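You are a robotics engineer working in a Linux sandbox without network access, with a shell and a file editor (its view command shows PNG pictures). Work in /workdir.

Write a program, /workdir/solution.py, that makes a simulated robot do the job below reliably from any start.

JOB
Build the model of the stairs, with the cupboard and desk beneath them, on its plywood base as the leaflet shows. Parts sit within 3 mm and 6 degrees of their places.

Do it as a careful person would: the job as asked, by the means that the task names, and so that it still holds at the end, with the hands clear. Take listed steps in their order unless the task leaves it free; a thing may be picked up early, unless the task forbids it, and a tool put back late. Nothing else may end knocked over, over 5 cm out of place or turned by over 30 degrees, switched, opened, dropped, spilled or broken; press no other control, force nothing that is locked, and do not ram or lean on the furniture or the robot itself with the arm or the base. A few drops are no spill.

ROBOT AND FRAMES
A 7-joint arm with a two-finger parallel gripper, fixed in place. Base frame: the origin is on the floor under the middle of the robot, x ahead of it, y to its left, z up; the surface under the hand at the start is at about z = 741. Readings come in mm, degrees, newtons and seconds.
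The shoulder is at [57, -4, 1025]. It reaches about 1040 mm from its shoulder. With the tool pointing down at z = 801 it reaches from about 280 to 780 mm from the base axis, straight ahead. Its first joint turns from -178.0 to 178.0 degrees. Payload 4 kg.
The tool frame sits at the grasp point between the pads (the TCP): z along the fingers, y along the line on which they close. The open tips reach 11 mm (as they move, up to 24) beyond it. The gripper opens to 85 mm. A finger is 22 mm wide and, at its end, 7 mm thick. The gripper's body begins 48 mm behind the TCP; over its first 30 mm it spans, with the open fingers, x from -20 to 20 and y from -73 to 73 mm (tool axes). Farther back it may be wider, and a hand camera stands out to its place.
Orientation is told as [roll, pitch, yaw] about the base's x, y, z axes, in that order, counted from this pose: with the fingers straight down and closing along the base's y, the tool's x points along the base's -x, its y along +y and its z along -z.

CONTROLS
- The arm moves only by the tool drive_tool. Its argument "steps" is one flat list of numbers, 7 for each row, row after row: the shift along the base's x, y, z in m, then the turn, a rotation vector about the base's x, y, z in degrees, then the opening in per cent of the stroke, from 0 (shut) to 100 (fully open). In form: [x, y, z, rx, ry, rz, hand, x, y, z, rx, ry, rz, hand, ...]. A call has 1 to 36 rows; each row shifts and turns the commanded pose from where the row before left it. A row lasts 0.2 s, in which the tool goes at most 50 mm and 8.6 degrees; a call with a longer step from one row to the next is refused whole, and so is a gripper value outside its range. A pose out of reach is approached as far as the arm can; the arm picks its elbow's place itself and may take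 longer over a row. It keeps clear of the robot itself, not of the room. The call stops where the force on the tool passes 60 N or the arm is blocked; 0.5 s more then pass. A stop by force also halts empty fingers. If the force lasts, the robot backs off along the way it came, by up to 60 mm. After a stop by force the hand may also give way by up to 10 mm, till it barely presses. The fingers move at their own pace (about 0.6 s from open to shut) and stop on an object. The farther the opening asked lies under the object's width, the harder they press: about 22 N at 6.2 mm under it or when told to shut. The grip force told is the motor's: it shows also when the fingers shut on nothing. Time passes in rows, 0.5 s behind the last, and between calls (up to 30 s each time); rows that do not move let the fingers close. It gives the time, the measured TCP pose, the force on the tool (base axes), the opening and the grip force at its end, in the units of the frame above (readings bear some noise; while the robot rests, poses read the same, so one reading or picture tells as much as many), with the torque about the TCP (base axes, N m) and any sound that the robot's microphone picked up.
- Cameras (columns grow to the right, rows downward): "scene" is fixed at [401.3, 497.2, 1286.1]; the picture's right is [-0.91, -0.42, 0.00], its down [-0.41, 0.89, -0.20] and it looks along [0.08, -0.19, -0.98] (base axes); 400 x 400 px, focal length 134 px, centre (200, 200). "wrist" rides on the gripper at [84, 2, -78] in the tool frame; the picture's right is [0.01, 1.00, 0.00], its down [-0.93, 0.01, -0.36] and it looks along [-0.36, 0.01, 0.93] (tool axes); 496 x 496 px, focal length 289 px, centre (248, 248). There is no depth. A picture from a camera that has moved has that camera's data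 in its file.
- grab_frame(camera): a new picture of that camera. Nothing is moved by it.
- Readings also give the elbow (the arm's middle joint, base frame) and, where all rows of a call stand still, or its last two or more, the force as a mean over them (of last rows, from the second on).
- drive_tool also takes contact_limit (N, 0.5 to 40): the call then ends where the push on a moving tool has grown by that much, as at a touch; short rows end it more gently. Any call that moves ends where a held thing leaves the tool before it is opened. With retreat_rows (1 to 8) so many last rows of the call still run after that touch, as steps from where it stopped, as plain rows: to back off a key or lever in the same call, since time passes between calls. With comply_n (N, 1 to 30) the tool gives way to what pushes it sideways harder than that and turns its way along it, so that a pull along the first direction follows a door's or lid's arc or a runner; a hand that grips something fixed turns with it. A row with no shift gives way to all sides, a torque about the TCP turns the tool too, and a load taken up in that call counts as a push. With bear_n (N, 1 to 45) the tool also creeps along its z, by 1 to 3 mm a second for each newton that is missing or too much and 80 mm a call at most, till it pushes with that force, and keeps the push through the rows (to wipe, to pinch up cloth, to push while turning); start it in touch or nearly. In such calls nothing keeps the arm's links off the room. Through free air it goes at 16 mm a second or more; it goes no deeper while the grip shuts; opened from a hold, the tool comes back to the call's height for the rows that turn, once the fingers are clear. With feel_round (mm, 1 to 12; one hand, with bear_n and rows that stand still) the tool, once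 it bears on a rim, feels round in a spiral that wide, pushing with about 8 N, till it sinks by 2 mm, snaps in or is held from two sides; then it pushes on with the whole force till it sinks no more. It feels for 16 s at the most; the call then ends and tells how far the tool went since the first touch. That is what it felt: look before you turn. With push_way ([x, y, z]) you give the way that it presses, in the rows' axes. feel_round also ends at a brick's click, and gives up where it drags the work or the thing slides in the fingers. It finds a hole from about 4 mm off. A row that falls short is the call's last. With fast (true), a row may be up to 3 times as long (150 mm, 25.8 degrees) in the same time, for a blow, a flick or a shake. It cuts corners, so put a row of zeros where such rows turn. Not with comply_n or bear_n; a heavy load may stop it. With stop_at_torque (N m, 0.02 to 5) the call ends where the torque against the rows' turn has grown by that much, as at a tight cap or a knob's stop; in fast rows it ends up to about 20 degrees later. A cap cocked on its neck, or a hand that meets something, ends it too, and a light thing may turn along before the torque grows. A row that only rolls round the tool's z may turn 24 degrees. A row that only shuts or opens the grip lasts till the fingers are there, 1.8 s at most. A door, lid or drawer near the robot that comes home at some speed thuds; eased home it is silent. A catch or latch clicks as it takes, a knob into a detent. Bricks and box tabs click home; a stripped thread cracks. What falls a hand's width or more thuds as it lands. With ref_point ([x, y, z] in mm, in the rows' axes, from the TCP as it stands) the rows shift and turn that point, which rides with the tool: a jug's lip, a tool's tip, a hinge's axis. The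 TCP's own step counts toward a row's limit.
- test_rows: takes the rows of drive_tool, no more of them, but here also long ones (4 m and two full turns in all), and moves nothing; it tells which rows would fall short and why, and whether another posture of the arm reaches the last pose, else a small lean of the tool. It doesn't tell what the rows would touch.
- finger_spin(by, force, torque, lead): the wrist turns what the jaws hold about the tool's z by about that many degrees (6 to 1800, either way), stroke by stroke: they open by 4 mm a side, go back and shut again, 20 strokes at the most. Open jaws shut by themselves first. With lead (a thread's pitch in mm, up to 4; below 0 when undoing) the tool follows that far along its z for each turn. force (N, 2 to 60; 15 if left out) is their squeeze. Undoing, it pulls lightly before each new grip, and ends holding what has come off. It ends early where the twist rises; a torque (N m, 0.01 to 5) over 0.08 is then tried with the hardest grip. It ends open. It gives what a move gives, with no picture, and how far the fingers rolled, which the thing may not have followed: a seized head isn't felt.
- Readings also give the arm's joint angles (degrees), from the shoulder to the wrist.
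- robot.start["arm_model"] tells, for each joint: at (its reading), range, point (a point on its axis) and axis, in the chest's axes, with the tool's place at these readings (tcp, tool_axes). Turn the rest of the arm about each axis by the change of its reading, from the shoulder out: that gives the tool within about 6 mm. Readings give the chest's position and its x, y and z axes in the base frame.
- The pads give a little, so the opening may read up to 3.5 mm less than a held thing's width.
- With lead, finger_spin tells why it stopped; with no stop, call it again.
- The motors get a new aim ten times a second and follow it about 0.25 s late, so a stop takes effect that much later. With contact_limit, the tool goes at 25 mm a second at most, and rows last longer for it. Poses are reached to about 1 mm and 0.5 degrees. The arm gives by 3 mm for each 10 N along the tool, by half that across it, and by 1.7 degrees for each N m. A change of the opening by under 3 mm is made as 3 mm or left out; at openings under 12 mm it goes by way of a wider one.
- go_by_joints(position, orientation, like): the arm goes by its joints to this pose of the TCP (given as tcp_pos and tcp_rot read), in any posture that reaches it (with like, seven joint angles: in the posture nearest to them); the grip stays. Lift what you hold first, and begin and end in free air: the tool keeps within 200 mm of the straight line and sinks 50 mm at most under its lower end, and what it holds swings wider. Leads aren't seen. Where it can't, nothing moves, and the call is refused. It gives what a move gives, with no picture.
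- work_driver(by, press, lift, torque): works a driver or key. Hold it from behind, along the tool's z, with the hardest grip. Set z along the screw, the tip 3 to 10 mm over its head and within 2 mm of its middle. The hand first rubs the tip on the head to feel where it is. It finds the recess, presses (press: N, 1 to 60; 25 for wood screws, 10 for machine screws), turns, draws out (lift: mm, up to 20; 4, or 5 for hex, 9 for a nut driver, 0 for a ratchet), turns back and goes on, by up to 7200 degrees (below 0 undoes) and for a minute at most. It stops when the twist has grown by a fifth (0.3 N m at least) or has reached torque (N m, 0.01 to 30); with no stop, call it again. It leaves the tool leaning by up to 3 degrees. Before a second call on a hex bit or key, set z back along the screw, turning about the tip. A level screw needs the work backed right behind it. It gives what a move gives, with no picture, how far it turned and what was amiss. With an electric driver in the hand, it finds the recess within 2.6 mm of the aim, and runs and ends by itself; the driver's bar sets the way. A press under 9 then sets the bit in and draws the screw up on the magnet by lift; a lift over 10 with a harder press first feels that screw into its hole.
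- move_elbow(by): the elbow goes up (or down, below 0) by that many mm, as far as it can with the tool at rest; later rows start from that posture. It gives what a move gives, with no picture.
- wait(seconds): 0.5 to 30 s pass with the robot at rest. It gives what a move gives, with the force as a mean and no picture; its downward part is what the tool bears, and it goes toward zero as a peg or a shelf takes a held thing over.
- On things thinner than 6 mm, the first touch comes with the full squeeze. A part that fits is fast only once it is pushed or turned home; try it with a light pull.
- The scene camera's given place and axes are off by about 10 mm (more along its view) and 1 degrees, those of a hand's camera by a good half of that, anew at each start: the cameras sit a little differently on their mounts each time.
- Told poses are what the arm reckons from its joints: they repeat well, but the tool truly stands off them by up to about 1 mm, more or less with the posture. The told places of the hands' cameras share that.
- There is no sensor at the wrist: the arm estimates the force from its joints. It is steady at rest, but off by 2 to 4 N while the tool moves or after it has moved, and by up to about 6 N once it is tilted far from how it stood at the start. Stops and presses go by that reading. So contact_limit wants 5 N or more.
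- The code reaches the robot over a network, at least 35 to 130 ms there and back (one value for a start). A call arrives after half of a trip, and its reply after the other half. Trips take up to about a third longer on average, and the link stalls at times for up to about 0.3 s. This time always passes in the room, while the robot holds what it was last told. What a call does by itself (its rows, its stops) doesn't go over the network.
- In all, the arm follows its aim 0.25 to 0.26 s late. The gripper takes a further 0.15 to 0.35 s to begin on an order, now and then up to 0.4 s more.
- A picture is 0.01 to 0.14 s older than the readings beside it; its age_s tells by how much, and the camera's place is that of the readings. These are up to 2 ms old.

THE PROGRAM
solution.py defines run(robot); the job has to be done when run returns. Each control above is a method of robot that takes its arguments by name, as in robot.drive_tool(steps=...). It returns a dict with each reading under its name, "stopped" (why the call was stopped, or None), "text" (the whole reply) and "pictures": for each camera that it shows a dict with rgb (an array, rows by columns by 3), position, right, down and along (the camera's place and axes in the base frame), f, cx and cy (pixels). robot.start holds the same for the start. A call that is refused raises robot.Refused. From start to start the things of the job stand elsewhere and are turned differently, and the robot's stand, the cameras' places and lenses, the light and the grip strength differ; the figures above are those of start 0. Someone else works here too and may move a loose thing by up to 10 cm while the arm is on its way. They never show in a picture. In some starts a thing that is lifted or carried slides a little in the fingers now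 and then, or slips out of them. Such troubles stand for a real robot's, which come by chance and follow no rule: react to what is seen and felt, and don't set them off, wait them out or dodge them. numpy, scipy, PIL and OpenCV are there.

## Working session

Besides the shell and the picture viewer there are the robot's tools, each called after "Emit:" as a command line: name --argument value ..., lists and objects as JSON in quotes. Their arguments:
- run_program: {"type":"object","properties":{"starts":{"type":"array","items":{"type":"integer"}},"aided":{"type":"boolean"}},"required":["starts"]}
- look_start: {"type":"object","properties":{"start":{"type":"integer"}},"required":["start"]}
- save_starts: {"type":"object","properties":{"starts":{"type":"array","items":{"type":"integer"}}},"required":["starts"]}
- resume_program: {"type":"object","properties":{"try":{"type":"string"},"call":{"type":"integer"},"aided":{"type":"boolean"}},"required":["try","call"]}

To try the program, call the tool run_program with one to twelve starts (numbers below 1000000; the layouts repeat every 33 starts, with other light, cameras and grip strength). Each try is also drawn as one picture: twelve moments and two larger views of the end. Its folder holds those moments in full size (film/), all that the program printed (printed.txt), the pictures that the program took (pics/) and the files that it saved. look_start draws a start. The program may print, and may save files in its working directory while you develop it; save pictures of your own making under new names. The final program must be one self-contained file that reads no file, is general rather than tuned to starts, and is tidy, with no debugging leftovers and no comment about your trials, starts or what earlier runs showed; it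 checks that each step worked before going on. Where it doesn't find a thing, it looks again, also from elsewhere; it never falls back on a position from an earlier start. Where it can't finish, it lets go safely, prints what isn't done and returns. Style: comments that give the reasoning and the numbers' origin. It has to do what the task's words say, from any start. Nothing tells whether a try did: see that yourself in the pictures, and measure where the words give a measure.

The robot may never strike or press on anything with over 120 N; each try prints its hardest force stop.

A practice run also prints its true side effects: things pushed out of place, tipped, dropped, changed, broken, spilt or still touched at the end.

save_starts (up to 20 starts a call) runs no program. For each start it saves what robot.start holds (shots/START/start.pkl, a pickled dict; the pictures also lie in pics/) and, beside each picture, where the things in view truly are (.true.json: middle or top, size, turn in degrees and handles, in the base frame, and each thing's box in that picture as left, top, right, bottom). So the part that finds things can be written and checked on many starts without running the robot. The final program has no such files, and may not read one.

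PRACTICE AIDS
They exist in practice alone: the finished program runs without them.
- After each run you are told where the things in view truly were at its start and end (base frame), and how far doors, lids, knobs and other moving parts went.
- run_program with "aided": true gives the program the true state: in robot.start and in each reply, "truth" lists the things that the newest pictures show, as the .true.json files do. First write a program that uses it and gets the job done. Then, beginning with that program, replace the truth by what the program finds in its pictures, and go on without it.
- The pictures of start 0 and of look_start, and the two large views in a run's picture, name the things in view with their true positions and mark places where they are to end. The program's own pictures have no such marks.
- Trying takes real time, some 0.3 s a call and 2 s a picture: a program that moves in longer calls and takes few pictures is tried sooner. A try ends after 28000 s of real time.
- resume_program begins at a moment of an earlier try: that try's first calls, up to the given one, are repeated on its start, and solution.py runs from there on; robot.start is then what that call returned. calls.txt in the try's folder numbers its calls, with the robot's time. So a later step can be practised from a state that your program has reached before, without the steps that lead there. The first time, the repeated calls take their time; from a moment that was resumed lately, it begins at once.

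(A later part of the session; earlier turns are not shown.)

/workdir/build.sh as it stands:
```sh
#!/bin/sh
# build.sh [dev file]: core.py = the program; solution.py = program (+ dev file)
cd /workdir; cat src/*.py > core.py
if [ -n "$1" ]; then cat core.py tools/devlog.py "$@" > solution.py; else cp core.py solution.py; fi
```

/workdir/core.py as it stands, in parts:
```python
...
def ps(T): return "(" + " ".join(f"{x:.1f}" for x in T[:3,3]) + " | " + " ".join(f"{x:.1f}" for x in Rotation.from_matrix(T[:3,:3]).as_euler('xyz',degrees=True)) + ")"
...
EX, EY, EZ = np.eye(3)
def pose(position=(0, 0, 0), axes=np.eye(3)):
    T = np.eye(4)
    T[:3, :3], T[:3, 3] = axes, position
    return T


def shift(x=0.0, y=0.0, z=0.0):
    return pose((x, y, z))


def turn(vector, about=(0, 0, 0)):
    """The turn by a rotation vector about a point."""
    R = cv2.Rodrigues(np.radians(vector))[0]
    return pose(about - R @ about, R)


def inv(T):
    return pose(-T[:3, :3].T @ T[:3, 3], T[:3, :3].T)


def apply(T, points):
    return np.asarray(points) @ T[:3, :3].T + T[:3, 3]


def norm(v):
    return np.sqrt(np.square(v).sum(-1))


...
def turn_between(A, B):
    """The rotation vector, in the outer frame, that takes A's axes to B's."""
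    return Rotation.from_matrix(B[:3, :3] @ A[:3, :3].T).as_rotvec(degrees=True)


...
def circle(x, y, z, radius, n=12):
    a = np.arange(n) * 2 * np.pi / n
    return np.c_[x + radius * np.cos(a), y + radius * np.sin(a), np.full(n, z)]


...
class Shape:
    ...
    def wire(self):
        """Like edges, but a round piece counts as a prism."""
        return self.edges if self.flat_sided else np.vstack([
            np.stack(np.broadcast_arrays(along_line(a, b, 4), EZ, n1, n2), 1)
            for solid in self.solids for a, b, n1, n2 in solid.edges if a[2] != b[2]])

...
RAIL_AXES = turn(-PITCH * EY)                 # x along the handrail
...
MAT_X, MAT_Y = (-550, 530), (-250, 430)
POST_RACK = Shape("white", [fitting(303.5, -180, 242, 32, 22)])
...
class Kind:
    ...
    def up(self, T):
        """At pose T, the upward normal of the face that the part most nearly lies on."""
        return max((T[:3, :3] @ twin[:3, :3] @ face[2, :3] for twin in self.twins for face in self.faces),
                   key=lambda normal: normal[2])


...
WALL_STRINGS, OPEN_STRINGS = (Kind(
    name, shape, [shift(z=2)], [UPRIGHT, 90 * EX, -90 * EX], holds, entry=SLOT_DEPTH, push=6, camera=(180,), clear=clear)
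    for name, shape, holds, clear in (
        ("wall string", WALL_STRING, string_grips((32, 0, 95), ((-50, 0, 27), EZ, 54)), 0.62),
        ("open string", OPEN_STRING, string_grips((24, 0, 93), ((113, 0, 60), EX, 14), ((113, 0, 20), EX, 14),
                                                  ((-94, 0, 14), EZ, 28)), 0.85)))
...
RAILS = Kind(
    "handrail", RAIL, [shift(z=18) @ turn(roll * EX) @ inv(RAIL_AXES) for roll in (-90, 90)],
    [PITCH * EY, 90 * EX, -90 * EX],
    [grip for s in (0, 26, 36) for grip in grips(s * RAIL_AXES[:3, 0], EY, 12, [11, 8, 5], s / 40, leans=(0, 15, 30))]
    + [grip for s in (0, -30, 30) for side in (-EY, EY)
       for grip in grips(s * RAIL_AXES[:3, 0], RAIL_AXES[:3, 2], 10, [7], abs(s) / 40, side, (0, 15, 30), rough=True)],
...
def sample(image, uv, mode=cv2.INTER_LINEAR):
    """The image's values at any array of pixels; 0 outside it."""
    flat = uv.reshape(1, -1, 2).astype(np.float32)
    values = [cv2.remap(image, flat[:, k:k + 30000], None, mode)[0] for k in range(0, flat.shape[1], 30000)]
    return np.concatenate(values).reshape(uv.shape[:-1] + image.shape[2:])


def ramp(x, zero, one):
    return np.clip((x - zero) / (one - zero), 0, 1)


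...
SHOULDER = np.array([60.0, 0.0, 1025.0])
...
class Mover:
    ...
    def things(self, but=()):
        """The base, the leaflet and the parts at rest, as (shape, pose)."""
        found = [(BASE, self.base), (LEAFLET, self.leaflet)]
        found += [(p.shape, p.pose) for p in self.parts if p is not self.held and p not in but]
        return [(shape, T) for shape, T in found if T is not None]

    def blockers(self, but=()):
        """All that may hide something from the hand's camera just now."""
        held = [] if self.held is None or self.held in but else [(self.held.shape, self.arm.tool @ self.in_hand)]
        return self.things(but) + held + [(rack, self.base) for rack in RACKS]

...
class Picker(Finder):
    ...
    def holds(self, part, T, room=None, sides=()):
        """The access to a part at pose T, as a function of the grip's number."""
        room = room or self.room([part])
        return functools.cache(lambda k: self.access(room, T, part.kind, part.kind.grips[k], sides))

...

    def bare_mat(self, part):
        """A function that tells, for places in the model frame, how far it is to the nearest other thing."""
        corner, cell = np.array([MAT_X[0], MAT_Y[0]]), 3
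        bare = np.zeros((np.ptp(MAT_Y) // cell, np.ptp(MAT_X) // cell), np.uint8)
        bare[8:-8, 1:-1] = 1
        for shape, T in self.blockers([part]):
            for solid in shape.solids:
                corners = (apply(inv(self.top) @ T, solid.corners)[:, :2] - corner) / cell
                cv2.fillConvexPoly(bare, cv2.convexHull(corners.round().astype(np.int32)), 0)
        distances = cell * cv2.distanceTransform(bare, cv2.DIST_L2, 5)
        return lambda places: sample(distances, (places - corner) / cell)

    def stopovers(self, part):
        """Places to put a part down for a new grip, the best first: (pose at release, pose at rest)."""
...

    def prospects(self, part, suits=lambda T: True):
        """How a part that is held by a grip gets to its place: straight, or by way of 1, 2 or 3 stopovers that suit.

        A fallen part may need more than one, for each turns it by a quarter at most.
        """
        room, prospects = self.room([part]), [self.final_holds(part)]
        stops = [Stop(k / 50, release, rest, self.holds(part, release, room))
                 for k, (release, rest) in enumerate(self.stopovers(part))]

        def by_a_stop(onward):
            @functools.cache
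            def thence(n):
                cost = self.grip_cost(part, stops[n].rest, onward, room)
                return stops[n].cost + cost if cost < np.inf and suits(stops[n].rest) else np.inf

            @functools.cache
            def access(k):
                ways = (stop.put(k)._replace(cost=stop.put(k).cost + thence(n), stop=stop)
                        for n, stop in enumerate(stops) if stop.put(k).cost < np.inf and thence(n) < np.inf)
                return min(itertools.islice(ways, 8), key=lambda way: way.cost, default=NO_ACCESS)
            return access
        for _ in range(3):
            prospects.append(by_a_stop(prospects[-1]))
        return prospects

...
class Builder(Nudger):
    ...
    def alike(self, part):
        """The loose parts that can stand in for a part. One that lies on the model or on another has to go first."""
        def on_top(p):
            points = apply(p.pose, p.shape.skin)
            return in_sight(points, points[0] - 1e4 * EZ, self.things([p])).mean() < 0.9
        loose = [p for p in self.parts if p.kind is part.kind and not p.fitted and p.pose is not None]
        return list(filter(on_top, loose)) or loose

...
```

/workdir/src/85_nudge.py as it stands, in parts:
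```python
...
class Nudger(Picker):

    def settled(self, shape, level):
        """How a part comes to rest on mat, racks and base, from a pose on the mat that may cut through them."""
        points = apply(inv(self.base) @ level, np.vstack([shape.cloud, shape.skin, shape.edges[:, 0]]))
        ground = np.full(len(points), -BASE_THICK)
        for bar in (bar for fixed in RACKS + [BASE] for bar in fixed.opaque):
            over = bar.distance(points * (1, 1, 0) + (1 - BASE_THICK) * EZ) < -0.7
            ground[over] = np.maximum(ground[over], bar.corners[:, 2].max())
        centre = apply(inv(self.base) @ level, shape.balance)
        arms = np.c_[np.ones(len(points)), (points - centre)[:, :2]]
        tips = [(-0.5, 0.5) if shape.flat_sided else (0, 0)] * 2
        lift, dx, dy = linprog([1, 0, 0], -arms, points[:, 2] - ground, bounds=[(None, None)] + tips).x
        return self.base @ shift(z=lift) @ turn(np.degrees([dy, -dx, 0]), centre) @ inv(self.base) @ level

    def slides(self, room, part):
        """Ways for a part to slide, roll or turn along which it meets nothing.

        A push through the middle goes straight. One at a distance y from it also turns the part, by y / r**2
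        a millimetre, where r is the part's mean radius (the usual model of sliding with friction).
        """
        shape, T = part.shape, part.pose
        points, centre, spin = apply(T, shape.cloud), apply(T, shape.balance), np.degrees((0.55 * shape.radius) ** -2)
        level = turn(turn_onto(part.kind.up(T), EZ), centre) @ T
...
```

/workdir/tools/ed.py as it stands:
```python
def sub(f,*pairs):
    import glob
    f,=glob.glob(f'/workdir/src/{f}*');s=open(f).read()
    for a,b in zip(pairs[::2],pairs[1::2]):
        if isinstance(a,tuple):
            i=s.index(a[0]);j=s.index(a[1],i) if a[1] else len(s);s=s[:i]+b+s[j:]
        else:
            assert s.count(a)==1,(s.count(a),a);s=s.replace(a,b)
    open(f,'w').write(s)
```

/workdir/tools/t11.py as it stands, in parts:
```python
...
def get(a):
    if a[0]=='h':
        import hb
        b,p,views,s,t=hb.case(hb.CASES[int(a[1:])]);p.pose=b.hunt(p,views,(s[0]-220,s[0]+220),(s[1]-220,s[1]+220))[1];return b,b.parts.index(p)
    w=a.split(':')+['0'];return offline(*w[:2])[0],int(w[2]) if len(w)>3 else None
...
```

```bash
cd /workdir/tools; python3 - <<'E'
from t11 import *
b,k=get('017_start19:11:11');p=b.parts[k]
print([(b.parts.index(q),ps(inv(b.top)@q.pose)) for q in b.alike(p)])
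P=b.prospects(p);here=b.holds(p,p.pose)
print([(i,round(here(i).cost,1),round(g.cost,1),[round(x(i).cost,1) for x in P[:2]]) for i,g in enumerate(p.kind.grips) if here(i).cost<np.inf][:8])
print(sum(P[0](i).cost<np.inf for i in range(len(p.kind.grips))))
print([ps(inv(b.top)@r) for r,_ in b.stopovers(p)][:5])
E
grep -A12 "checkpoint 11 " ../runs/017_start19/notes.txt | cut -c1-200
```

```text
[(10, '(46.0 -12.4 86.3 | -0.7 8.8 1.3)')]
[(364, np.float64(2.7), np.float64(4.7), [np.float64(0.6), np.float64(6.1)]), (365, np.float64(2.8), np.float64(4.7), [np.float64(2.3), np.float64(6.5)]), (378, np.float64(1.6), np.float64(4.7), [np.float64(1.1), np.float64(6.2)]), (379, np.float64(1.5), np.float64(4.7), [np.float64(1.8), np.float64(5.7)]), (422, np.float64(2.0), np.float64(4.8), [inf, np.float64(6.2)]), (423, np.float64(2.2), np.float64(4.8), [np.float64(2.0), np.float64(6.5)]), (424, np.float64(3.4), np.float64(4.8), [np.float64(0.8), np.float64(6.9)]), (425, np.float64(3.2), np.float64(4.8), [inf, np.float64(6.7)])]
326
['(140.0 -140.0 0.0 | 0.0 0.0 165.0)', '(140.0 -140.0 0.0 | 0.0 0.0 -15.0)', '(140.0 -140.0 0.0 | 0.0 0.0 0.0)', '(140.0 -140.0 0.0 | 0.0 0.0 180.0)', '(140.0 -140.0 0.0 | 0.0 0.0 150.0)']
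== checkpoint 11 call 462 t 1293.00 real 1750
TROUBLE the tread lies where the hand cannot take it
== checkpoint 11t1 call 462 t 1293.00 real 1757
TROUBLE G A V E
== checkpoint 12 call 462 t 1293.00 real 1757
pick baluster 0.98 0.00 0.48 0.49 25 25 (0.0 0.0 92.9 | 180.0 0.0 180.0)
 remeasure 177 0.77 (408.0 -180.0 -13.1 | -0.4 0.2 -135.0)
 remeasure 178 0.75 (408.3 -180.0 -13.0 | -0.2 0.1 -135.0)
 at (-0.3 -0.1 -0.4 | 0.0 0.1 -0.2) [-1.7  0.2 -0.4]
 shut 9.30 (-0.2 -0.1 -0.7 | 0.0 0.1 -0.2) [-1.6  0.3 -0.4] 62.20 5.25
 held 179 0.73 53 (0.5 0.1 0.7 | -0.5 -0.1 0.0) 9.30 TRUE [-0.5 -0.2 -0.8] foot -0.2 tilt 0
 way [ 409 -180   58] [ 383 -136   78] [  73 -116   58] [-72 -73 118] [-62 -40 116]
FORCED row 11 of 27
```

```bash
cd /workdir/tools; python3 - <<'E'
from ed import sub
s=open('/workdir/src/85_nudge.py').read();i=s.index('    def settled(self');j=s.index('    def slides(self');settled=s[i:j]
sub('85',settled,'')
sub('80',('    def bare_mat(self','    def prospects('),settled+'''    def clearances(self, things):
        """A function that tells, for places (x, y) in the model frame, how far it is to the things or the bench's edge."""
        corner, cell = np.array([MAT_X[0], MAT_Y[0]]), 3
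        bare = np.zeros((np.ptp(MAT_Y) // cell, np.ptp(MAT_X) // cell), np.uint8)
        bare[8:-8, 1:-1] = 1
        for shape, T in things:
            for solid in shape.solids:
                corners = (apply(inv(self.top) @ T, solid.corners)[:, :2] - corner) / cell
                cv2.fillConvexPoly(bare, cv2.convexHull(corners.round().astype(np.int32)), 0)
        distances = cell * cv2.distanceTransform(bare, cv2.DIST_L2, 5)
        return lambda places: sample(distances, (places - corner) / cell)

    def free_spots(self, part, rest, things, count):
        """For each heading, `count` places on the mat clear of the things, for a part lying as in `rest`; the best first.

        A good one is roomy, within easy reach, off the bench's edge, and on the part's way to the model.
        """
        spots = np.array(list(itertools.product(range(-500, 501, 10), range(-170, 220, 10), [0])))
        places, clearance, found = apply(self.top, spots), self.clearances(things), []
        drawbacks = (norm(places - part.pose[:3, 3]) / 150 + norm(spots) / 300 + 2 * ramp(spots[:, 1], -90, -170)
                     + (norm((places - SHOULDER)[:, :2]) / 100 - 5.2) ** 2)
        for R in (turn(yaw * EZ) for yaw in range(0, 360, 15)):
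            free = clearance((spots[:, None] + apply(R @ rest, part.shape.wire[::2, 0]))[..., :2]).min(1)
            cost = drawbacks + 25 / np.maximum(free - 6, 1e-3) + norm(turn_between(part.pose, self.top @ R @ rest)) / 180
            for _ in range(count):
                n = cost.argmin()
                if cost[n] < 25:
                    found.append((cost[n], self.top @ pose(spots[n]) @ R))
                cost[norm(spots - spots[n]) < 90] = np.inf
        return [T for _, T in sorted(found, key=lambda option: option[0])]

    def stopovers(self, part):
        """Places to put a part down for a new grip, the best first: (pose at release, pose at rest)."""
        kind, shape = part.kind, part.shape
        if kind is RAILS:
            # On the emptied ladder the hand can lean far enough to stand the rail up. Its bar
            # rights itself from 43 degrees, so the hand need not lie down all the way.
            for roll, skew, y in itertools.product((33, 36, 39), (0, 15, -15, 30, -30, 45, -45), (-10, 20, -40, 50, -70)):
                for side, sign in itertools.product((0, 180), (-1, 1)):
                    T = self.top @ shift(301, y, 15) @ turn((side + skew) * EZ)
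                    yield T @ shift(z=1.8) @ turn(sign * roll * EX) @ inv(RAIL_AXES), T @ inv(RAIL_AXES)
        for k, (release, rest) in enumerate(kind.layings):
            for T in self.free_spots(part, rest, self.blockers([part]), 2 if k > 1 else 4):
                yield T @ release, T @ rest
        for face in kind.faces[1:] if kind in (WALL_STRINGS, OPEN_STRINGS) else ():      # these may lie across a rack
            for T in self.free_spots(part, face, self.things([part]) + [(POST_RACK, self.base)], 3):
                rest = self.settled(shape, T @ face)
                if all(norm(turn_between(rest, self.settled(shape, pose(off) @ T @ face))) < 2 for off in circle(0, 0, 0, 6, 4)):
                    yield rest, rest

''')
E
cd ..; ./build.sh; cd tools; (timeout 570 python3 t11.py -v 017_start18:4r2:4 h0 h1 h23 h26 017_start18:5r2:5 2>&1 | grep -v "^ slid" > /tmp/h1.txt) & timeout 570 python3 t11.py -v 017_start2:15:15 017_start19:14r4:14 017_start17:15:15 h2 h4 h5 h7 h8 h11 h16 h21 h22 2>&1 | grep -v "^ slid\|^ stage\|^ hunt" > /tmp/h2.txt; wait; grep -v "^ stage\|^ hunt" /tmp/h1.txt; cat /tmp/h2.txt
```

```text
stopover 16.52 (178.0 140.0 -4.4 | -90.8 -3.4 -90.0)
stopover 6.13 (470.0 -20.0 -18.0 | 0.0 0.0 -90.0)
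017_start18:4r2:4 wall string (-275.9 -65.0 23.1 | -90.3 1.0 96.2) 4:RR1.3(10s)
stopover 6.63 (-160.0 -80.0 -18.0 | 0.0 0.0 -60.0)
h0 wall string (-30.6 -132.6 4.4 | -61.3 -0.0 -2.3) 4:R1.3(6s)
stopover 13.62 (182.3 -44.1 -13.0 | 105.0 90.0 0.0)
017_start2:15:15 baluster (76.7 -103.6 5.3 | -90.9 -62.9 69.7) 15:R5.9
stopover 12.69 (-84.1 -112.3 -13.0 | -165.0 90.0 0.0)
017_start19:14r4:14 baluster (119.4 -75.6 4.8 | -103.8 -89.7 107.7) 14:R5.9
stopover 11.40 (300.0 -137.5 -13.0 | -90.0 90.0 0.0)
017_start17:15:15 baluster (-232.4 -10.6 5.1 | -90.5 14.9 -8.4) 15:R6.2
h2 tread (67.7 -13.4 155.6 | 0.1 42.8 -179.3) 10:2.4
h4 desk leg (88.7 -2.7 13.6 | -9.3 -0.1 0.5) 1:1.1
h5 desk lid (55.9 0.9 74.9 | 1.0 -2.2 0.9) 3:2.0
h7 newel post (197.1 -160.2 6.9 | -90.3 -30.5 84.3) 16:1.2
h8 handrail (301.2 38.5 14.4 | -4.8 33.0 -16.4) 18:2.8
slide False push (5, 0) 3 (-174.7 -26.5 2.4 | -177.7 -0.0 91.8) (-173.7 -56.5 2.5 | 180.0 -0.0 91.8) (-178.1 31.6 28.6 | 169.3 -10.5 -177.2)
slide False push (1, 0) 2 (-173.7 -56.5 2.5 | 180.0 -0.0 91.8) (-174.4 -36.5 2.5 | 180.0 -0.0 91.8) (-165.6 -116.0 28.6 | 150.0 -0.0 -88.2)
slide False DRAG (5, 0) 2 (-174.4 -36.5 2.5 | 180.0 -0.0 91.8) (-173.7 -56.5 2.5 | 180.0 -0.0 91.8) (-180.9 -40.8 35.9 | 157.8 20.7 -2.3)
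slide False DRAG (1, 0) 2 (-173.7 -56.5 2.5 | 180.0 -0.0 91.8) (-174.4 -36.5 2.5 | 180.0 -0.0 91.8) (-180.3 -60.8 35.9 | -157.8 -20.7 177.7)
slide False push (5, 0) 2 (-174.4 -36.5 2.5 | 180.0 -0.0 91.8) (-173.7 -56.5 2.5 | 180.0 0.0 91.8) (-177.8 21.6 28.6 | 169.3 -10.5 -177.2)
slide False push (1, 0) 2 (-173.7 -56.5 2.5 | 180.0 0.0 91.8) (-174.4 -36.5 2.5 | 180.0 0.0 91.8) (-165.6 -116.0 28.6 | 150.0 -0.0 -88.2)
slide False DRAG (5, 0) 2 (-174.4 -36.5 2.5 | 180.0 0.0 91.8) (-173.7 -56.5 2.5 | 180.0 0.0 91.8) (-180.9 -40.8 35.9 | 157.8 20.7 -2.3)
h11 desk lid (-174.7 -26.5 2.4 | -177.7 -0.0 91.8) 3:?push(5,0)3 ?push(1,0)2 ?DRAG(5,0)2 ?DRAG(1,0)2 ?push(5,0)2 ?push(1,0)2 ?DRAG(5,0)2 LOOP(79s)
slide False push (5, 0) 2 (178.4 55.3 5.0 | 0.1 -13.6 174.5) (176.5 35.4 5.0 | 0.1 -13.6 174.5) (189.5 115.0 33.0 | -169.3 -10.5 83.5)
h16 tread (178.4 55.3 5.0 | 0.1 -13.6 174.5) 7:?push(5,0)2 STUCK(24s)
slide True push (3, 0) 2 (-96.3 0.9 54.5 | -0.2 30.4 -179.6) (-116.3 0.7 54.5 | -0.2 30.4 -179.6) (-62.7 0.1 85.1 | 180.0 0.0 0.5)
h21 tread (-96.3 0.9 54.5 | -0.2 30.4 -179.6) 7:push(3,0)2 5.8(86s)
h22 cupboard (-11.2 8.6 20.1 | 14.0 -0.2 0.4) 0:1.9
```

```bash
cd /workdir; ls; wc -l src/*.py; cat build.sh; ls tools; df -h . | tail -1
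```

```text
build.sh
core.py
data
pics
runs
shots
solution.py
src
start0
tools
v
    18 src/05_dev.py
   260 src/10_geometry.py
   129 src/20_models.py
   154 src/25_plan.py
   208 src/30_vision.py
   204 src/40_search.py
   145 src/50_arm.py
   248 src/60_bench.py
   277 src/70_finder.py
   305 src/80_hands.py
   139 src/85_nudge.py
   237 src/90_builder.py
  2324 total
#!/bin/sh
# build.sh [dev file]: core.py = the program; solution.py = program (+ dev file)
cd /workdir; cat src/*.py > core.py
if [ -n "$1" ]; then cat core.py tools/devlog.py "$@" > solution.py; else cp core.py solution.py; fi
ba.py
col.py
dev.py
devlog.py
dr.py
dr2.py
dr3.py
e1.py
e2.py
e3.py
e4.py
e5.py
e6.py
e7.py
ed.py
geo.py
hb.py
land.py
m1.py
m2.py
m3.py
m4.py
m5.py
m6.py
m7.py
mont.py
mosaic.py
mv.py
pfit.py
racks.py
res.py
s2.py
see.py
show.py
sm.py
st.py
st2.py
t1.py
t10.py
t11.py
t12.py
t13.py
t14.py
t15.py
t16.py
t17.py
t18.py
t19.py
t2.py
t20.py
t21.py
t22.py
t23.py
t24.py
t3.py
t4.py
t5.py
t6.py
t7.py
t8.py
t9.py
top.py
why.py
xlib.py
/dev/vda        252G  2.2G   79G   3% /
```

```bash
cd /workdir; cat src/00*.py 2>/dev/null; cat src/05_dev.py src/10_geometry.py src/20_models.py
```

```text
NOTES = []
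def note(*a):
    s = " ".join(f"{x:.2f}" if isinstance(x, (float, np.floating)) else str(x) for x in a)
    NOTES.append(s)
    if ECHO[0]: print(s)
ECHO = [False]
import warnings; warnings.simplefilter("ignore")
def ps(T): return "(" + " ".join(f"{x:.1f}" for x in T[:3,3]) + " | " + " ".join(f"{x:.1f}" for x in Rotation.from_matrix(T[:3,:3]).as_euler('xyz',degrees=True)) + ")"
MARKS = []
def mark(view, shape, T):
    MARKS.append((getattr(view, "id", -1), next(k for k, v in globals().items() if v is shape), T))
def against(view, part, T):
    c = apply(T, part.shape.centre)
    near = [t for t in getattr(view, "truth", None) or [] if t["name"].split()[-1] in part.kind.name or part.kind.name in t["name"]]
    if not near: return ""
    t = min(near, key=lambda t: norm(t["centre"] - c))
    return f"TRUE {np.round(t['centre'] - c, 1)} foot {t['foot_top_z'][0] - apply(T, part.shape.corners)[:, 2].min():.1f} tilt {t.get('tilt')}"
def checkpoint(*a): pass
import collections
import contextlib
import functools
import heapq
import itertools

import cv2
import numpy as np
from scipy.optimize import linprog
from scipy.spatial import ConvexHull
from scipy.spatial.transform import Rotation

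# ----------------------------------------------------------------------------
# Rigid geometry. A pose is a 4 x 4 matrix; lengths are in mm, angles in degrees.
# ----------------------------------------------------------------------------

EX, EY, EZ = np.eye(3)


def pose(position=(0, 0, 0), axes=np.eye(3)):
    T = np.eye(4)
    T[:3, :3], T[:3, 3] = axes, position
    return T


def shift(x=0.0, y=0.0, z=0.0):
    return pose((x, y, z))


def turn(vector, about=(0, 0, 0)):
    """The turn by a rotation vector about a point."""
    R = cv2.Rodrigues(np.radians(vector))[0]
    return pose(about - R @ about, R)


def inv(T):
    return pose(-T[:3, :3].T @ T[:3, 3], T[:3, :3].T)


def apply(T, points):
    return np.asarray(points) @ T[:3, :3].T + T[:3, 3]


def norm(v):
    return np.sqrt(np.square(v).sum(-1))


def unit(v):
    return v / np.maximum(norm(v), 1e-9)[..., None]


def wrap(angle):
    return (angle + 180) % 360 - 180


def bearing(v):
    return np.degrees(np.arctan2(v[1], v[0]))


def angle_between(a, b):
    return np.degrees(np.arccos(np.clip(unit(a) @ unit(b), -1, 1)))


def turn_between(A, B):
    """The rotation vector, in the outer frame, that takes A's axes to B's."""
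    return Rotation.from_matrix(B[:3, :3] @ A[:3, :3].T).as_rotvec(degrees=True)


def turn_onto(a, b):
    """The least rotation vector that takes the direction a to b."""
    return unit(np.cross(a, b)) * angle_between(a, b)


def along_line(a, b, spacing):
    """Evenly spread points between a and b, the ends left out."""
    n = max(1, int(round(norm(b - a) / spacing)))
    return a + np.outer((np.arange(n) + 0.5) / n, b - a)


class Solid:
    """A convex body, kept as its corners, face planes and edges."""

    def __init__(self, corners):
        self.corners = np.array(corners, float)
        hull = ConvexHull(self.corners)
        planes, face = np.unique(hull.equations.round(5) + 0.0, axis=0, return_inverse=True)
        self.normals, self.offsets = planes[:, :3], planes[:, 3]
        self.triangles = list(zip(self.corners[hull.simplices], hull.equations[:, :3]))
        self.edges = []
        for i, neighbours in enumerate(hull.neighbors):
            for k, j in enumerate(neighbours):
                if face[i] < face[j]:
                    a, b = self.corners[np.delete(hull.simplices[i], k)]
                    self.edges.append((a, b, self.normals[face[i]], self.normals[face[j]]))

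    def distance(self, points):
        """Signed distance; it errs on the small side beyond edges and corners."""
        return (self.normals @ points.T + self.offsets[:, None]).max(0)

    def hides(self, points, eye):
        """Which of the lines from the points to the eye pass through the body."""
        start = self.normals @ points.T + self.offsets[:, None]
        rate = (self.normals @ eye + self.offsets)[:, None] - start
        cross = -start / np.where(abs(rate) < 1e-9, -1e-9, rate)
        enter = np.where(rate < 1e-9, cross, 0).max(0)
        leave = np.where(rate >= 1e-9, cross, 1).min(0)
        return np.maximum(enter, 0) < np.minimum(leave, 1)

    def skin(self, spacing):
        """Points spread over the faces, with their normals."""
        points, normals = [], []
        for (a, b, c), normal in self.triangles:
            n = int(round(norm(np.cross(b - a, c - a)) / 2 / spacing ** 2))
            uv = (0.3 + np.outer(np.arange(n), (0.7549, 0.5698))) % 1   # an even (R2) sequence
            uv = np.where(uv.sum(1, keepdims=True) > 1, 1 - uv, uv)
            points.append(a + uv @ [b - a, c - a])
            normals.append(np.tile(normal, (n, 1)))
        return np.vstack(points), np.vstack(normals)

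    def cloud(self, spacing):
        """Points on the corners, edges and faces, for clearance tests."""
        lines = [along_line(a, b, spacing) for a, b, _, _ in self.edges if norm(b - a) > spacing]
        return np.vstack([self.corners, self.skin(spacing)[0]] + lines)


def box(xs, ys, zs):
    """A box; a single number stands for a size centred on zero."""
    return Solid(list(itertools.product(*[(-s / 2, s / 2) if np.isscalar(s) else s for s in (xs, ys, zs)])))


def circle(x, y, z, radius, n=12):
    a = np.arange(n) * 2 * np.pi / n
    return np.c_[x + radius * np.cos(a), y + radius * np.sin(a), np.full(n, z)]


def rectangle(x, y, z, length, width):
    return np.array([(x + i * length / 2, y + j * width / 2, z) for i, j in ((-1, -1), (1, -1), (1, 1), (-1, 1))])


def rod(x, y, zs, radius):
    return Solid(np.vstack([circle(x, y, z, radius, 8) for z in zs]))


def edge_shows(look, n1, n2):
    """Whether the edge between faces with these normals can be seen from the direction `look`."""
    a, b = (look * n1).sum(-1), (look * n2).sum(-1)
    blunt = abs((n1 * n2).sum(-1) - 0.8) < 0.199       # such an edge shows only as a silhouette
    return (np.maximum(a, b) > 0.05) & ~(blunt & (np.minimum(a, b) > 0.05))


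COLOURS = ("wood", "brown", "white", "blue")


class Shape:
    """What a thing looks like and the room that it takes.

    colour  one of the COLOURS; a blue board's cut edges are bare wood
    solids  convex pieces whose outer edges show in pictures
    marks   (closed outline, face normal): rims of holes and slots
    turned  (x, y, [(z, radius), ...]): round pieces, which show their silhouette
    spacing of the points on an edge; `most` limits their number, so that long edges do not outweigh details
    """

    def __init__(self, colour, solids=(), marks=(), turned=(), spacing=3.0, most=100):
        self.turned = turned
        rods = [rod(x, y, (z0, z1), (r0 + r1) / 2) for x, y, profile in turned
                for (z0, r0), (z1, r1) in zip(profile, profile[1:]) if z1 - z0 > 1]
        self.opaque, self.solids = list(solids) or rods, list(solids) + rods
        self.flat_sided = bool(solids)
        self.cloud = np.vstack([s.cloud(max(8, spacing)) for s in self.solids])
        self.corners = self.cloud[ConvexHull(self.cloud).vertices]
        self.low, self.high = self.corners.min(0), self.corners.max(0)
        self.centre, self.radius = (self.low + self.high) / 2, norm(self.high - self.low) / 2
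        self.spacing = max(spacing, 2 * self.radius / most)
        self.long_axis = np.linalg.eigh(np.cov(self.cloud.T))[1][:, -1]

        # One row per edge point: place, tangent and the normals of the two faces that meet there.
        rows = [np.zeros((0, 4, 3))]
        for solid in solids:
            for a, b, n1, n2 in solid.edges:
                p = along_line(a, b, max(spacing, norm(b - a) / most))
                # Where another piece covers one of the faces, there is no edge to see.
                for n, m in ((n1, n2), (n2, n1)):
                    p = p[self.distance(p + 0.1 * n - 0.3 * unit(m - (m @ n) * n)) > 0]
                rows.append(np.stack(np.broadcast_arrays(p, unit(b - a), n1, n2), 1))
        for outline, n in marks:
            for a, b in zip(outline, np.roll(outline, -1, 0)):
                rows.append(np.stack(np.broadcast_arrays(along_line(a, b, spacing), unit(b - a), n, n), 1))
        out = circle(0, 0, 0, 1, 24)
        for x, y, profile in turned:
            slopes = unit(np.diff(profile, axis=0))
            for (z, r), (dz0, dr0), (dz1, dr1) in zip(profile[1:], slopes, slopes[1:]):
                if dr0 * dz1 > dr1 * dz0:       # a rim, not a groove
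                    rim = (x, y, z) + r * out, np.cross(EZ, out), dz0 * out - dr0 * EZ, dz1 * out - dr1 * EZ
                    rows.append(np.stack(rim, 1)[::1 if r > 4 else 2])
        self.edges = np.vstack(rows)

        points, normals = map(np.vstack, zip(*[s.skin(2 * spacing if solids else spacing) for s in self.opaque]))
        outside = self.distance(points + 0.1 * normals) > 0
        self.skin, self.skin_normals = points[outside], normals[outside]
        self.balance = self.skin.mean(0)       # the centre of mass, near enough
        self.skin_colours = np.where((colour == "blue") & (abs(normals[outside, 1]) < 0.5), 0, COLOURS.index(colour))

    def wire(self):
        """Like edges, but a round piece counts as a prism."""
        return self.edges if self.flat_sided else np.vstack([
            np.stack(np.broadcast_arrays(along_line(a, b, 4), EZ, n1, n2), 1)
            for solid in self.solids for a, b, n1, n2 in solid.edges if a[2] != b[2]])

    def lines(self):
        """The ends of the straight edges, with pieces that lie in line joined."""
        if not self.flat_sided:
            return [np.array([(self.high[0], 0, z) for z in (0, self.high[2])])]
        pieces = collections.defaultdict(list)
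        for p, t, _, _ in self.edges:
            t = t * np.sign(t @ (1, 0.1, 0.01))
            pieces[tuple(np.round(np.r_[10 * t, np.cross(p, t)] + 0.01))].append((p @ t, *p))
        return [np.array([min(points), max(points)])[:, 1:] for points in pieces.values()]

    def distance(self, points):
        return np.min([s.distance(points) for s in self.solids], 0)

    def laid(self, R):
        """The pose, turned as R, with the middle over the origin and the lowest point at z = 0."""
        return pose(-apply(R, self.centre) * (1, 1, 0) - apply(R, self.corners)[:, 2].min() * EZ) @ R

    def hides(self, points, eye):
        return np.any([s.hides(points, eye) for s in self.opaque], 0)

    def outline(self, eye):
        """The edge points that an eye in the shape's frame can see, and their tangents."""
        p, t, n1, n2 = self.edges.transpose(1, 0, 2)
        seen = edge_shows(unit(eye - p), n1, n2)
        points, tangents = [p[seen]], [t[seen]]
        for x, y, profile in self.turned:
            foot = np.array([x, y, 0.0])
            e = eye - foot
            towards = unit(e * (1, 1, 0))
            for (z0, r0), (z1, r1) in zip(profile, profile[1:]):
                # The eye's rays graze a cone where its normal is square to them.
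                cosine = (r0 + (r1 - r0) / max(z1 - z0, 1e-6) * (e[2] - z0)) / max(norm(e[:2]), 1e-6)
                if z1 > z0 and abs(cosine) < 0.9:
                    for side in (-1, 1):
                        out = cosine * towards + side * np.sqrt(1 - cosine ** 2) * np.cross(EZ, towards)
                        a, b = foot + r0 * out + z0 * EZ, foot + r1 * out + z1 * EZ
                        points.append(along_line(a, b, 2.0))
                        tangents.append(np.tile(unit(b - a), (len(points[-1]), 1)))
        points, tangents = np.vstack(points), np.vstack(tangents)
        look = unit(eye - points)
        if self.flat_sided:
            hidden = self.hides(points + 0.5 * look, eye)
        else:
            ray = points[:, None] + look[:, None] * np.arange(1.0, 100, 1.5)[:, None]
            z, r = np.transpose(self.turned[0][2])
            hidden = (norm(ray[..., :2]) < np.interp(ray[..., 2], z, r, 0, 0) - 0.1).any(1)
        return points[~hidden], tangents[~hidden]


# ----------------------------------------------------------------------------
# The kit. Sizes are measured from the parts. The model frame has its origin in
# the middle of the base's top, x up the stairs, y to the wall string and z up.
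# A part's own frame has the axes that it will have in the finished model.
# ----------------------------------------------------------------------------

BASE_THICK, SLOT_DEPTH, TREAD_THICK, TENON = 18.0, 8.0, 6.0, 17.0
RUN, RISE, FIRST_RISE = 40.0, 26.0, 28.0
STRING_Y, CUPBOARD_X, LEG_X = 40.0, -14.0, 88.5
STEP_X = -102.0 + RUN * np.arange(6)          # pins and holes of the strings
STEP_Z = FIRST_RISE + RISE * np.arange(6)     # over a string's foot
PITCH = np.degrees(np.arctan2(RISE, RUN))
RAIL_AXES = turn(-PITCH * EY)                 # x along the handrail


def pin(x, y, z, height, radius):
    return x, y, [(z, radius), (z + height - 2, radius), (z + height, radius / 2)]


def holes(places, z_top, z_bottom, radius):
    return [(circle(x, y, z, radius), n) for x, y in places
            for z, n in ((z_top, EZ), (z_bottom, -EZ)) if z is not None]


def plate(outline, thickness=12.0):
    """An upright board with a convex outline in x and z."""
    return Solid([(x, y, z) for x, z in outline for y in (-thickness / 2, thickness / 2)])


def open_string_boards():
    def soffit(x):
        return 8 + (x + 80) * RISE / RUN
    boards = [box((-120, -80), 12, (0, FIRST_RISE)), box((106, 120), 12, (0, STEP_Z[5]))]
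    for k in range(1, 6):
        a, b = -120 + RUN * k, min(-80 + RUN * k, 106)
        boards.append(plate([(a, soffit(a)), (b, soffit(b)), (b, STEP_Z[k]), (a, STEP_Z[k])]))
    return boards


def rail_pieces():
    """A 12 x 10 bar with rounded corners, and a block at each end."""
    section = [(i * y, j * z / np.cos(np.radians(PITCH))) for y, z in ((5.95, 3.7), (4.65, 5))
               for i in (-1, 1) for j in (-1, 1)]
    bar = Solid([(x, y, z + x * RISE / RUN) for x in (-92.15, 92.15) for y, z in section])
    return [bar] + [box((92.15 * s, 107.85 * s), 15.7, (58.15 * s, 71.85 * s)) for s in (-1, 1)]


BASE = Shape("wood", [box(296, 128, (-BASE_THICK, 0))],
             [(rectangle(x, y, 0, length + 0.6, width + 0.6), EZ) for x, y, length, width in
              ((0, STRING_Y, 240, 12), (-100, -STRING_Y, 40, 12), (113, -STRING_Y, 14, 12), (LEG_X, 0, 12, 50))],
             [pin(CUPBOARD_X + x, 6, 0, 9.5, 2.5) for x in (-11, 11)], spacing=4.0)
CUPBOARD = Shape("wood", [box(44, 50, (0, 56)), box((22, 38), 50, (30, 40))],
                 [(rectangle(0, 0, 56, 40.9, 46.9), EZ)], [pin(32, 0, 40, 6, 2)])
LEG = Shape("wood", [box(12, 50, (0, 48))], turned=[pin(0, 0, 48, 6, 2)], spacing=2.5)
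WELL = Shape("wood", [box(89.5, 50, (0, 4))] + [box(89.5, (21.6 * s, 25 * s), (4, 14)) for s in (-1, 1)]
             + [box((41.35 * s, 44.75 * s), 43.2, (4, 14)) for s in (-1, 1)],
             holes(((-35.25, 0), (35.25, 0)), 4, 0, 2.4))
LID = Shape("wood", [box(89.4, (-27.8, 25), (0, 2.5)), box(82, 42, (-3, 0)),      # top, plug and splayed lip
                     Solid([(x, y, z) for x in (-44.7, 44.7)
                            for y, z in ((-27.8, 2.5), (-25.7, 0), (-28.1, -13.4), (-30.6, -13))])])
WALL_STRING = Shape("blue", [box((x - 18, x + 22), 12, (0, z)) for x, z in zip(STEP_X, STEP_Z)],
                    turned=[pin(x, 0, z, 6, 2.5) for x, z in zip(STEP_X, STEP_Z)], spacing=4.0)
OPEN_STRING = Shape("white", open_string_boards(),
                    [(circle(x, 0, z, 2.8), EZ) for x, z in zip(STEP_X, STEP_Z)], spacing=4.0)
TREAD = Shape("wood", [box(43, 100, (0, TREAD_THICK))], holes(((0, -STRING_Y), (0, STRING_Y)), TREAD_THICK, 0, 2.9))
TENON_PROFILE = [(0, 0), (0, 1.3), (2, 2.5), (TENON, 2.5)]
BALUSTER = Shape("white", turned=[(0, 0, TENON_PROFILE + [
    (TENON, 5), (31, 5), (34.5, 3.8), (40.3, 5), (90, 4.2), (95, 2.6), (95, 0)])])
NEWEL = Shape("brown", turned=[(0, 0, TENON_PROFILE + [
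    (TENON, 6.9), (38, 6.9), (42, 4.4), (49, 6.3), (73, 4.7), (77, 6.9), (97, 6.9),
    (97, 2.5), (105, 2.5), (107, 1.3), (107, 0)])])
RAIL = Shape("brown", rail_pieces(), holes([(-100, 0)], -58, -72, 2.9) + holes([(100, 0)], 72, 58, 2.9),
             spacing=2.0, most=30)
LEAFLET = Shape("white", [Solid([(x, y, z) for x in (-210, 210)
                                 for y, z in ((0, 5.4), (150, 265.2), (151, 264.6), (1, 4.8))])], spacing=10.0)


def fitting(x, y, length, width, height):
    return box((x - length / 2, x + length / 2), (y - width / 2, y + width / 2), (-BASE_THICK, height - BASE_THICK))


# The racks are fixed to the bench like the base, so they are given in the model frame.
MAT_X, MAT_Y = (-550, 530), (-250, 430)
POST_RACK = Shape("white", [fitting(303.5, -180, 242, 32, 22)])
RACKS = [POST_RACK] + [Shape("white", bars, spacing=10.0) for bars in (
    [fitting(x, -6, 10, 208, 10) for x in (210, 260, 342, 392)] + [fitting(301, 93, 192, 10, 5)],
    [fitting(-243, y, 87, 18, 18) for y in (-120, 93.5)] + [fitting(-242, -13, 15, 196, 6)],
    [fitting(x, -165, 12, 50, 12) for x in (-70, 70)] + [fitting(0, -144, 128, 10, 5)],
    [fitting(x, -177.5, 10, 30, 15) for x in (-375, -325)] + [fitting(-350, -167, 40, 10, 5)])]
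# The wall, and room for whatever stands on the bench beyond the mat's ends.
SURROUNDINGS = [Shape("white", [solid], spacing=100.0) for solid in (
    fitting(0, MAT_Y[1] + 100, 1600, 200, 900),
    fitting(MAT_X[0] - 170, 90, 300, 680, 80), fitting(MAT_X[1] + 170, 90, 300, 680, 80))]


FINGER_WIDTH = 22.0


def tip_reach(opening):
    """How far the fingertips stand beyond the TCP: they swing on 57.5 mm links."""
    return np.sqrt(57.5 ** 2 - (opening / 2 - 5.7) ** 2) - 32.6


def finger_solids(opening):
    """Pad, backing and links of both fingers, in the tool frame."""
    y, tip = opening / 2, tip_reach(opening)
    knuckle = 64 + 0.11 * opening
    outlines = [(FINGER_WIDTH, [(y, tip), (y + 7.5, tip), (y + 7.5, tip - 38), (y, tip - 38)]),
                (FINGER_WIDTH, [(y + 7, tip - 12), (y + 14, tip - 38), (y + 7, tip - 38)]),
                (42, [(y + 2, tip - 39), (y + 15, tip - 38), (y + 32, tip - 44), (knuckle, tip - 80),
                      (knuckle, tip - 96), (40, -95), (10, -95), (y + 1, tip - 48)])]
    return [Solid([(x, side * v, z) for v, z in outline for x in (-width / 2, width / 2)])
            for width, outline in outlines for side in (-1, 1)]


# Palm, wrist, camera, its bracket, the arm's own camera housing and the cable box, in the tool frame,
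# as the fixed camera shows them. The link behind the wrist is flattened and does not turn with the tool.
HAND_BODY = np.vstack([solid.cloud(11) for solid in (
    box(42, 80, (-90, -60)), Solid(np.vstack([circle(0, 0, z, 39) for z in (-225, -84)])),
    box((72, 106), 40, (-114, -74)), box((36, 85), 20, (-120, -104)),
    box((35, 75), 94, (-165, -135)), box((-59, -36), 44, (-128, -82)))])
WRIST_LINK = np.vstack([circle(0, 0, z, 39, 18) * (1, 1 + min(-z - 225, 60) / 200, 1) for z in range(-240, -350, -15)])


@functools.lru_cache(maxsize=None)
def finger_cloud(opening):
    return np.vstack([solid.cloud(6 if k < 4 else 12) for k, solid in enumerate(finger_solids(opening))])
```

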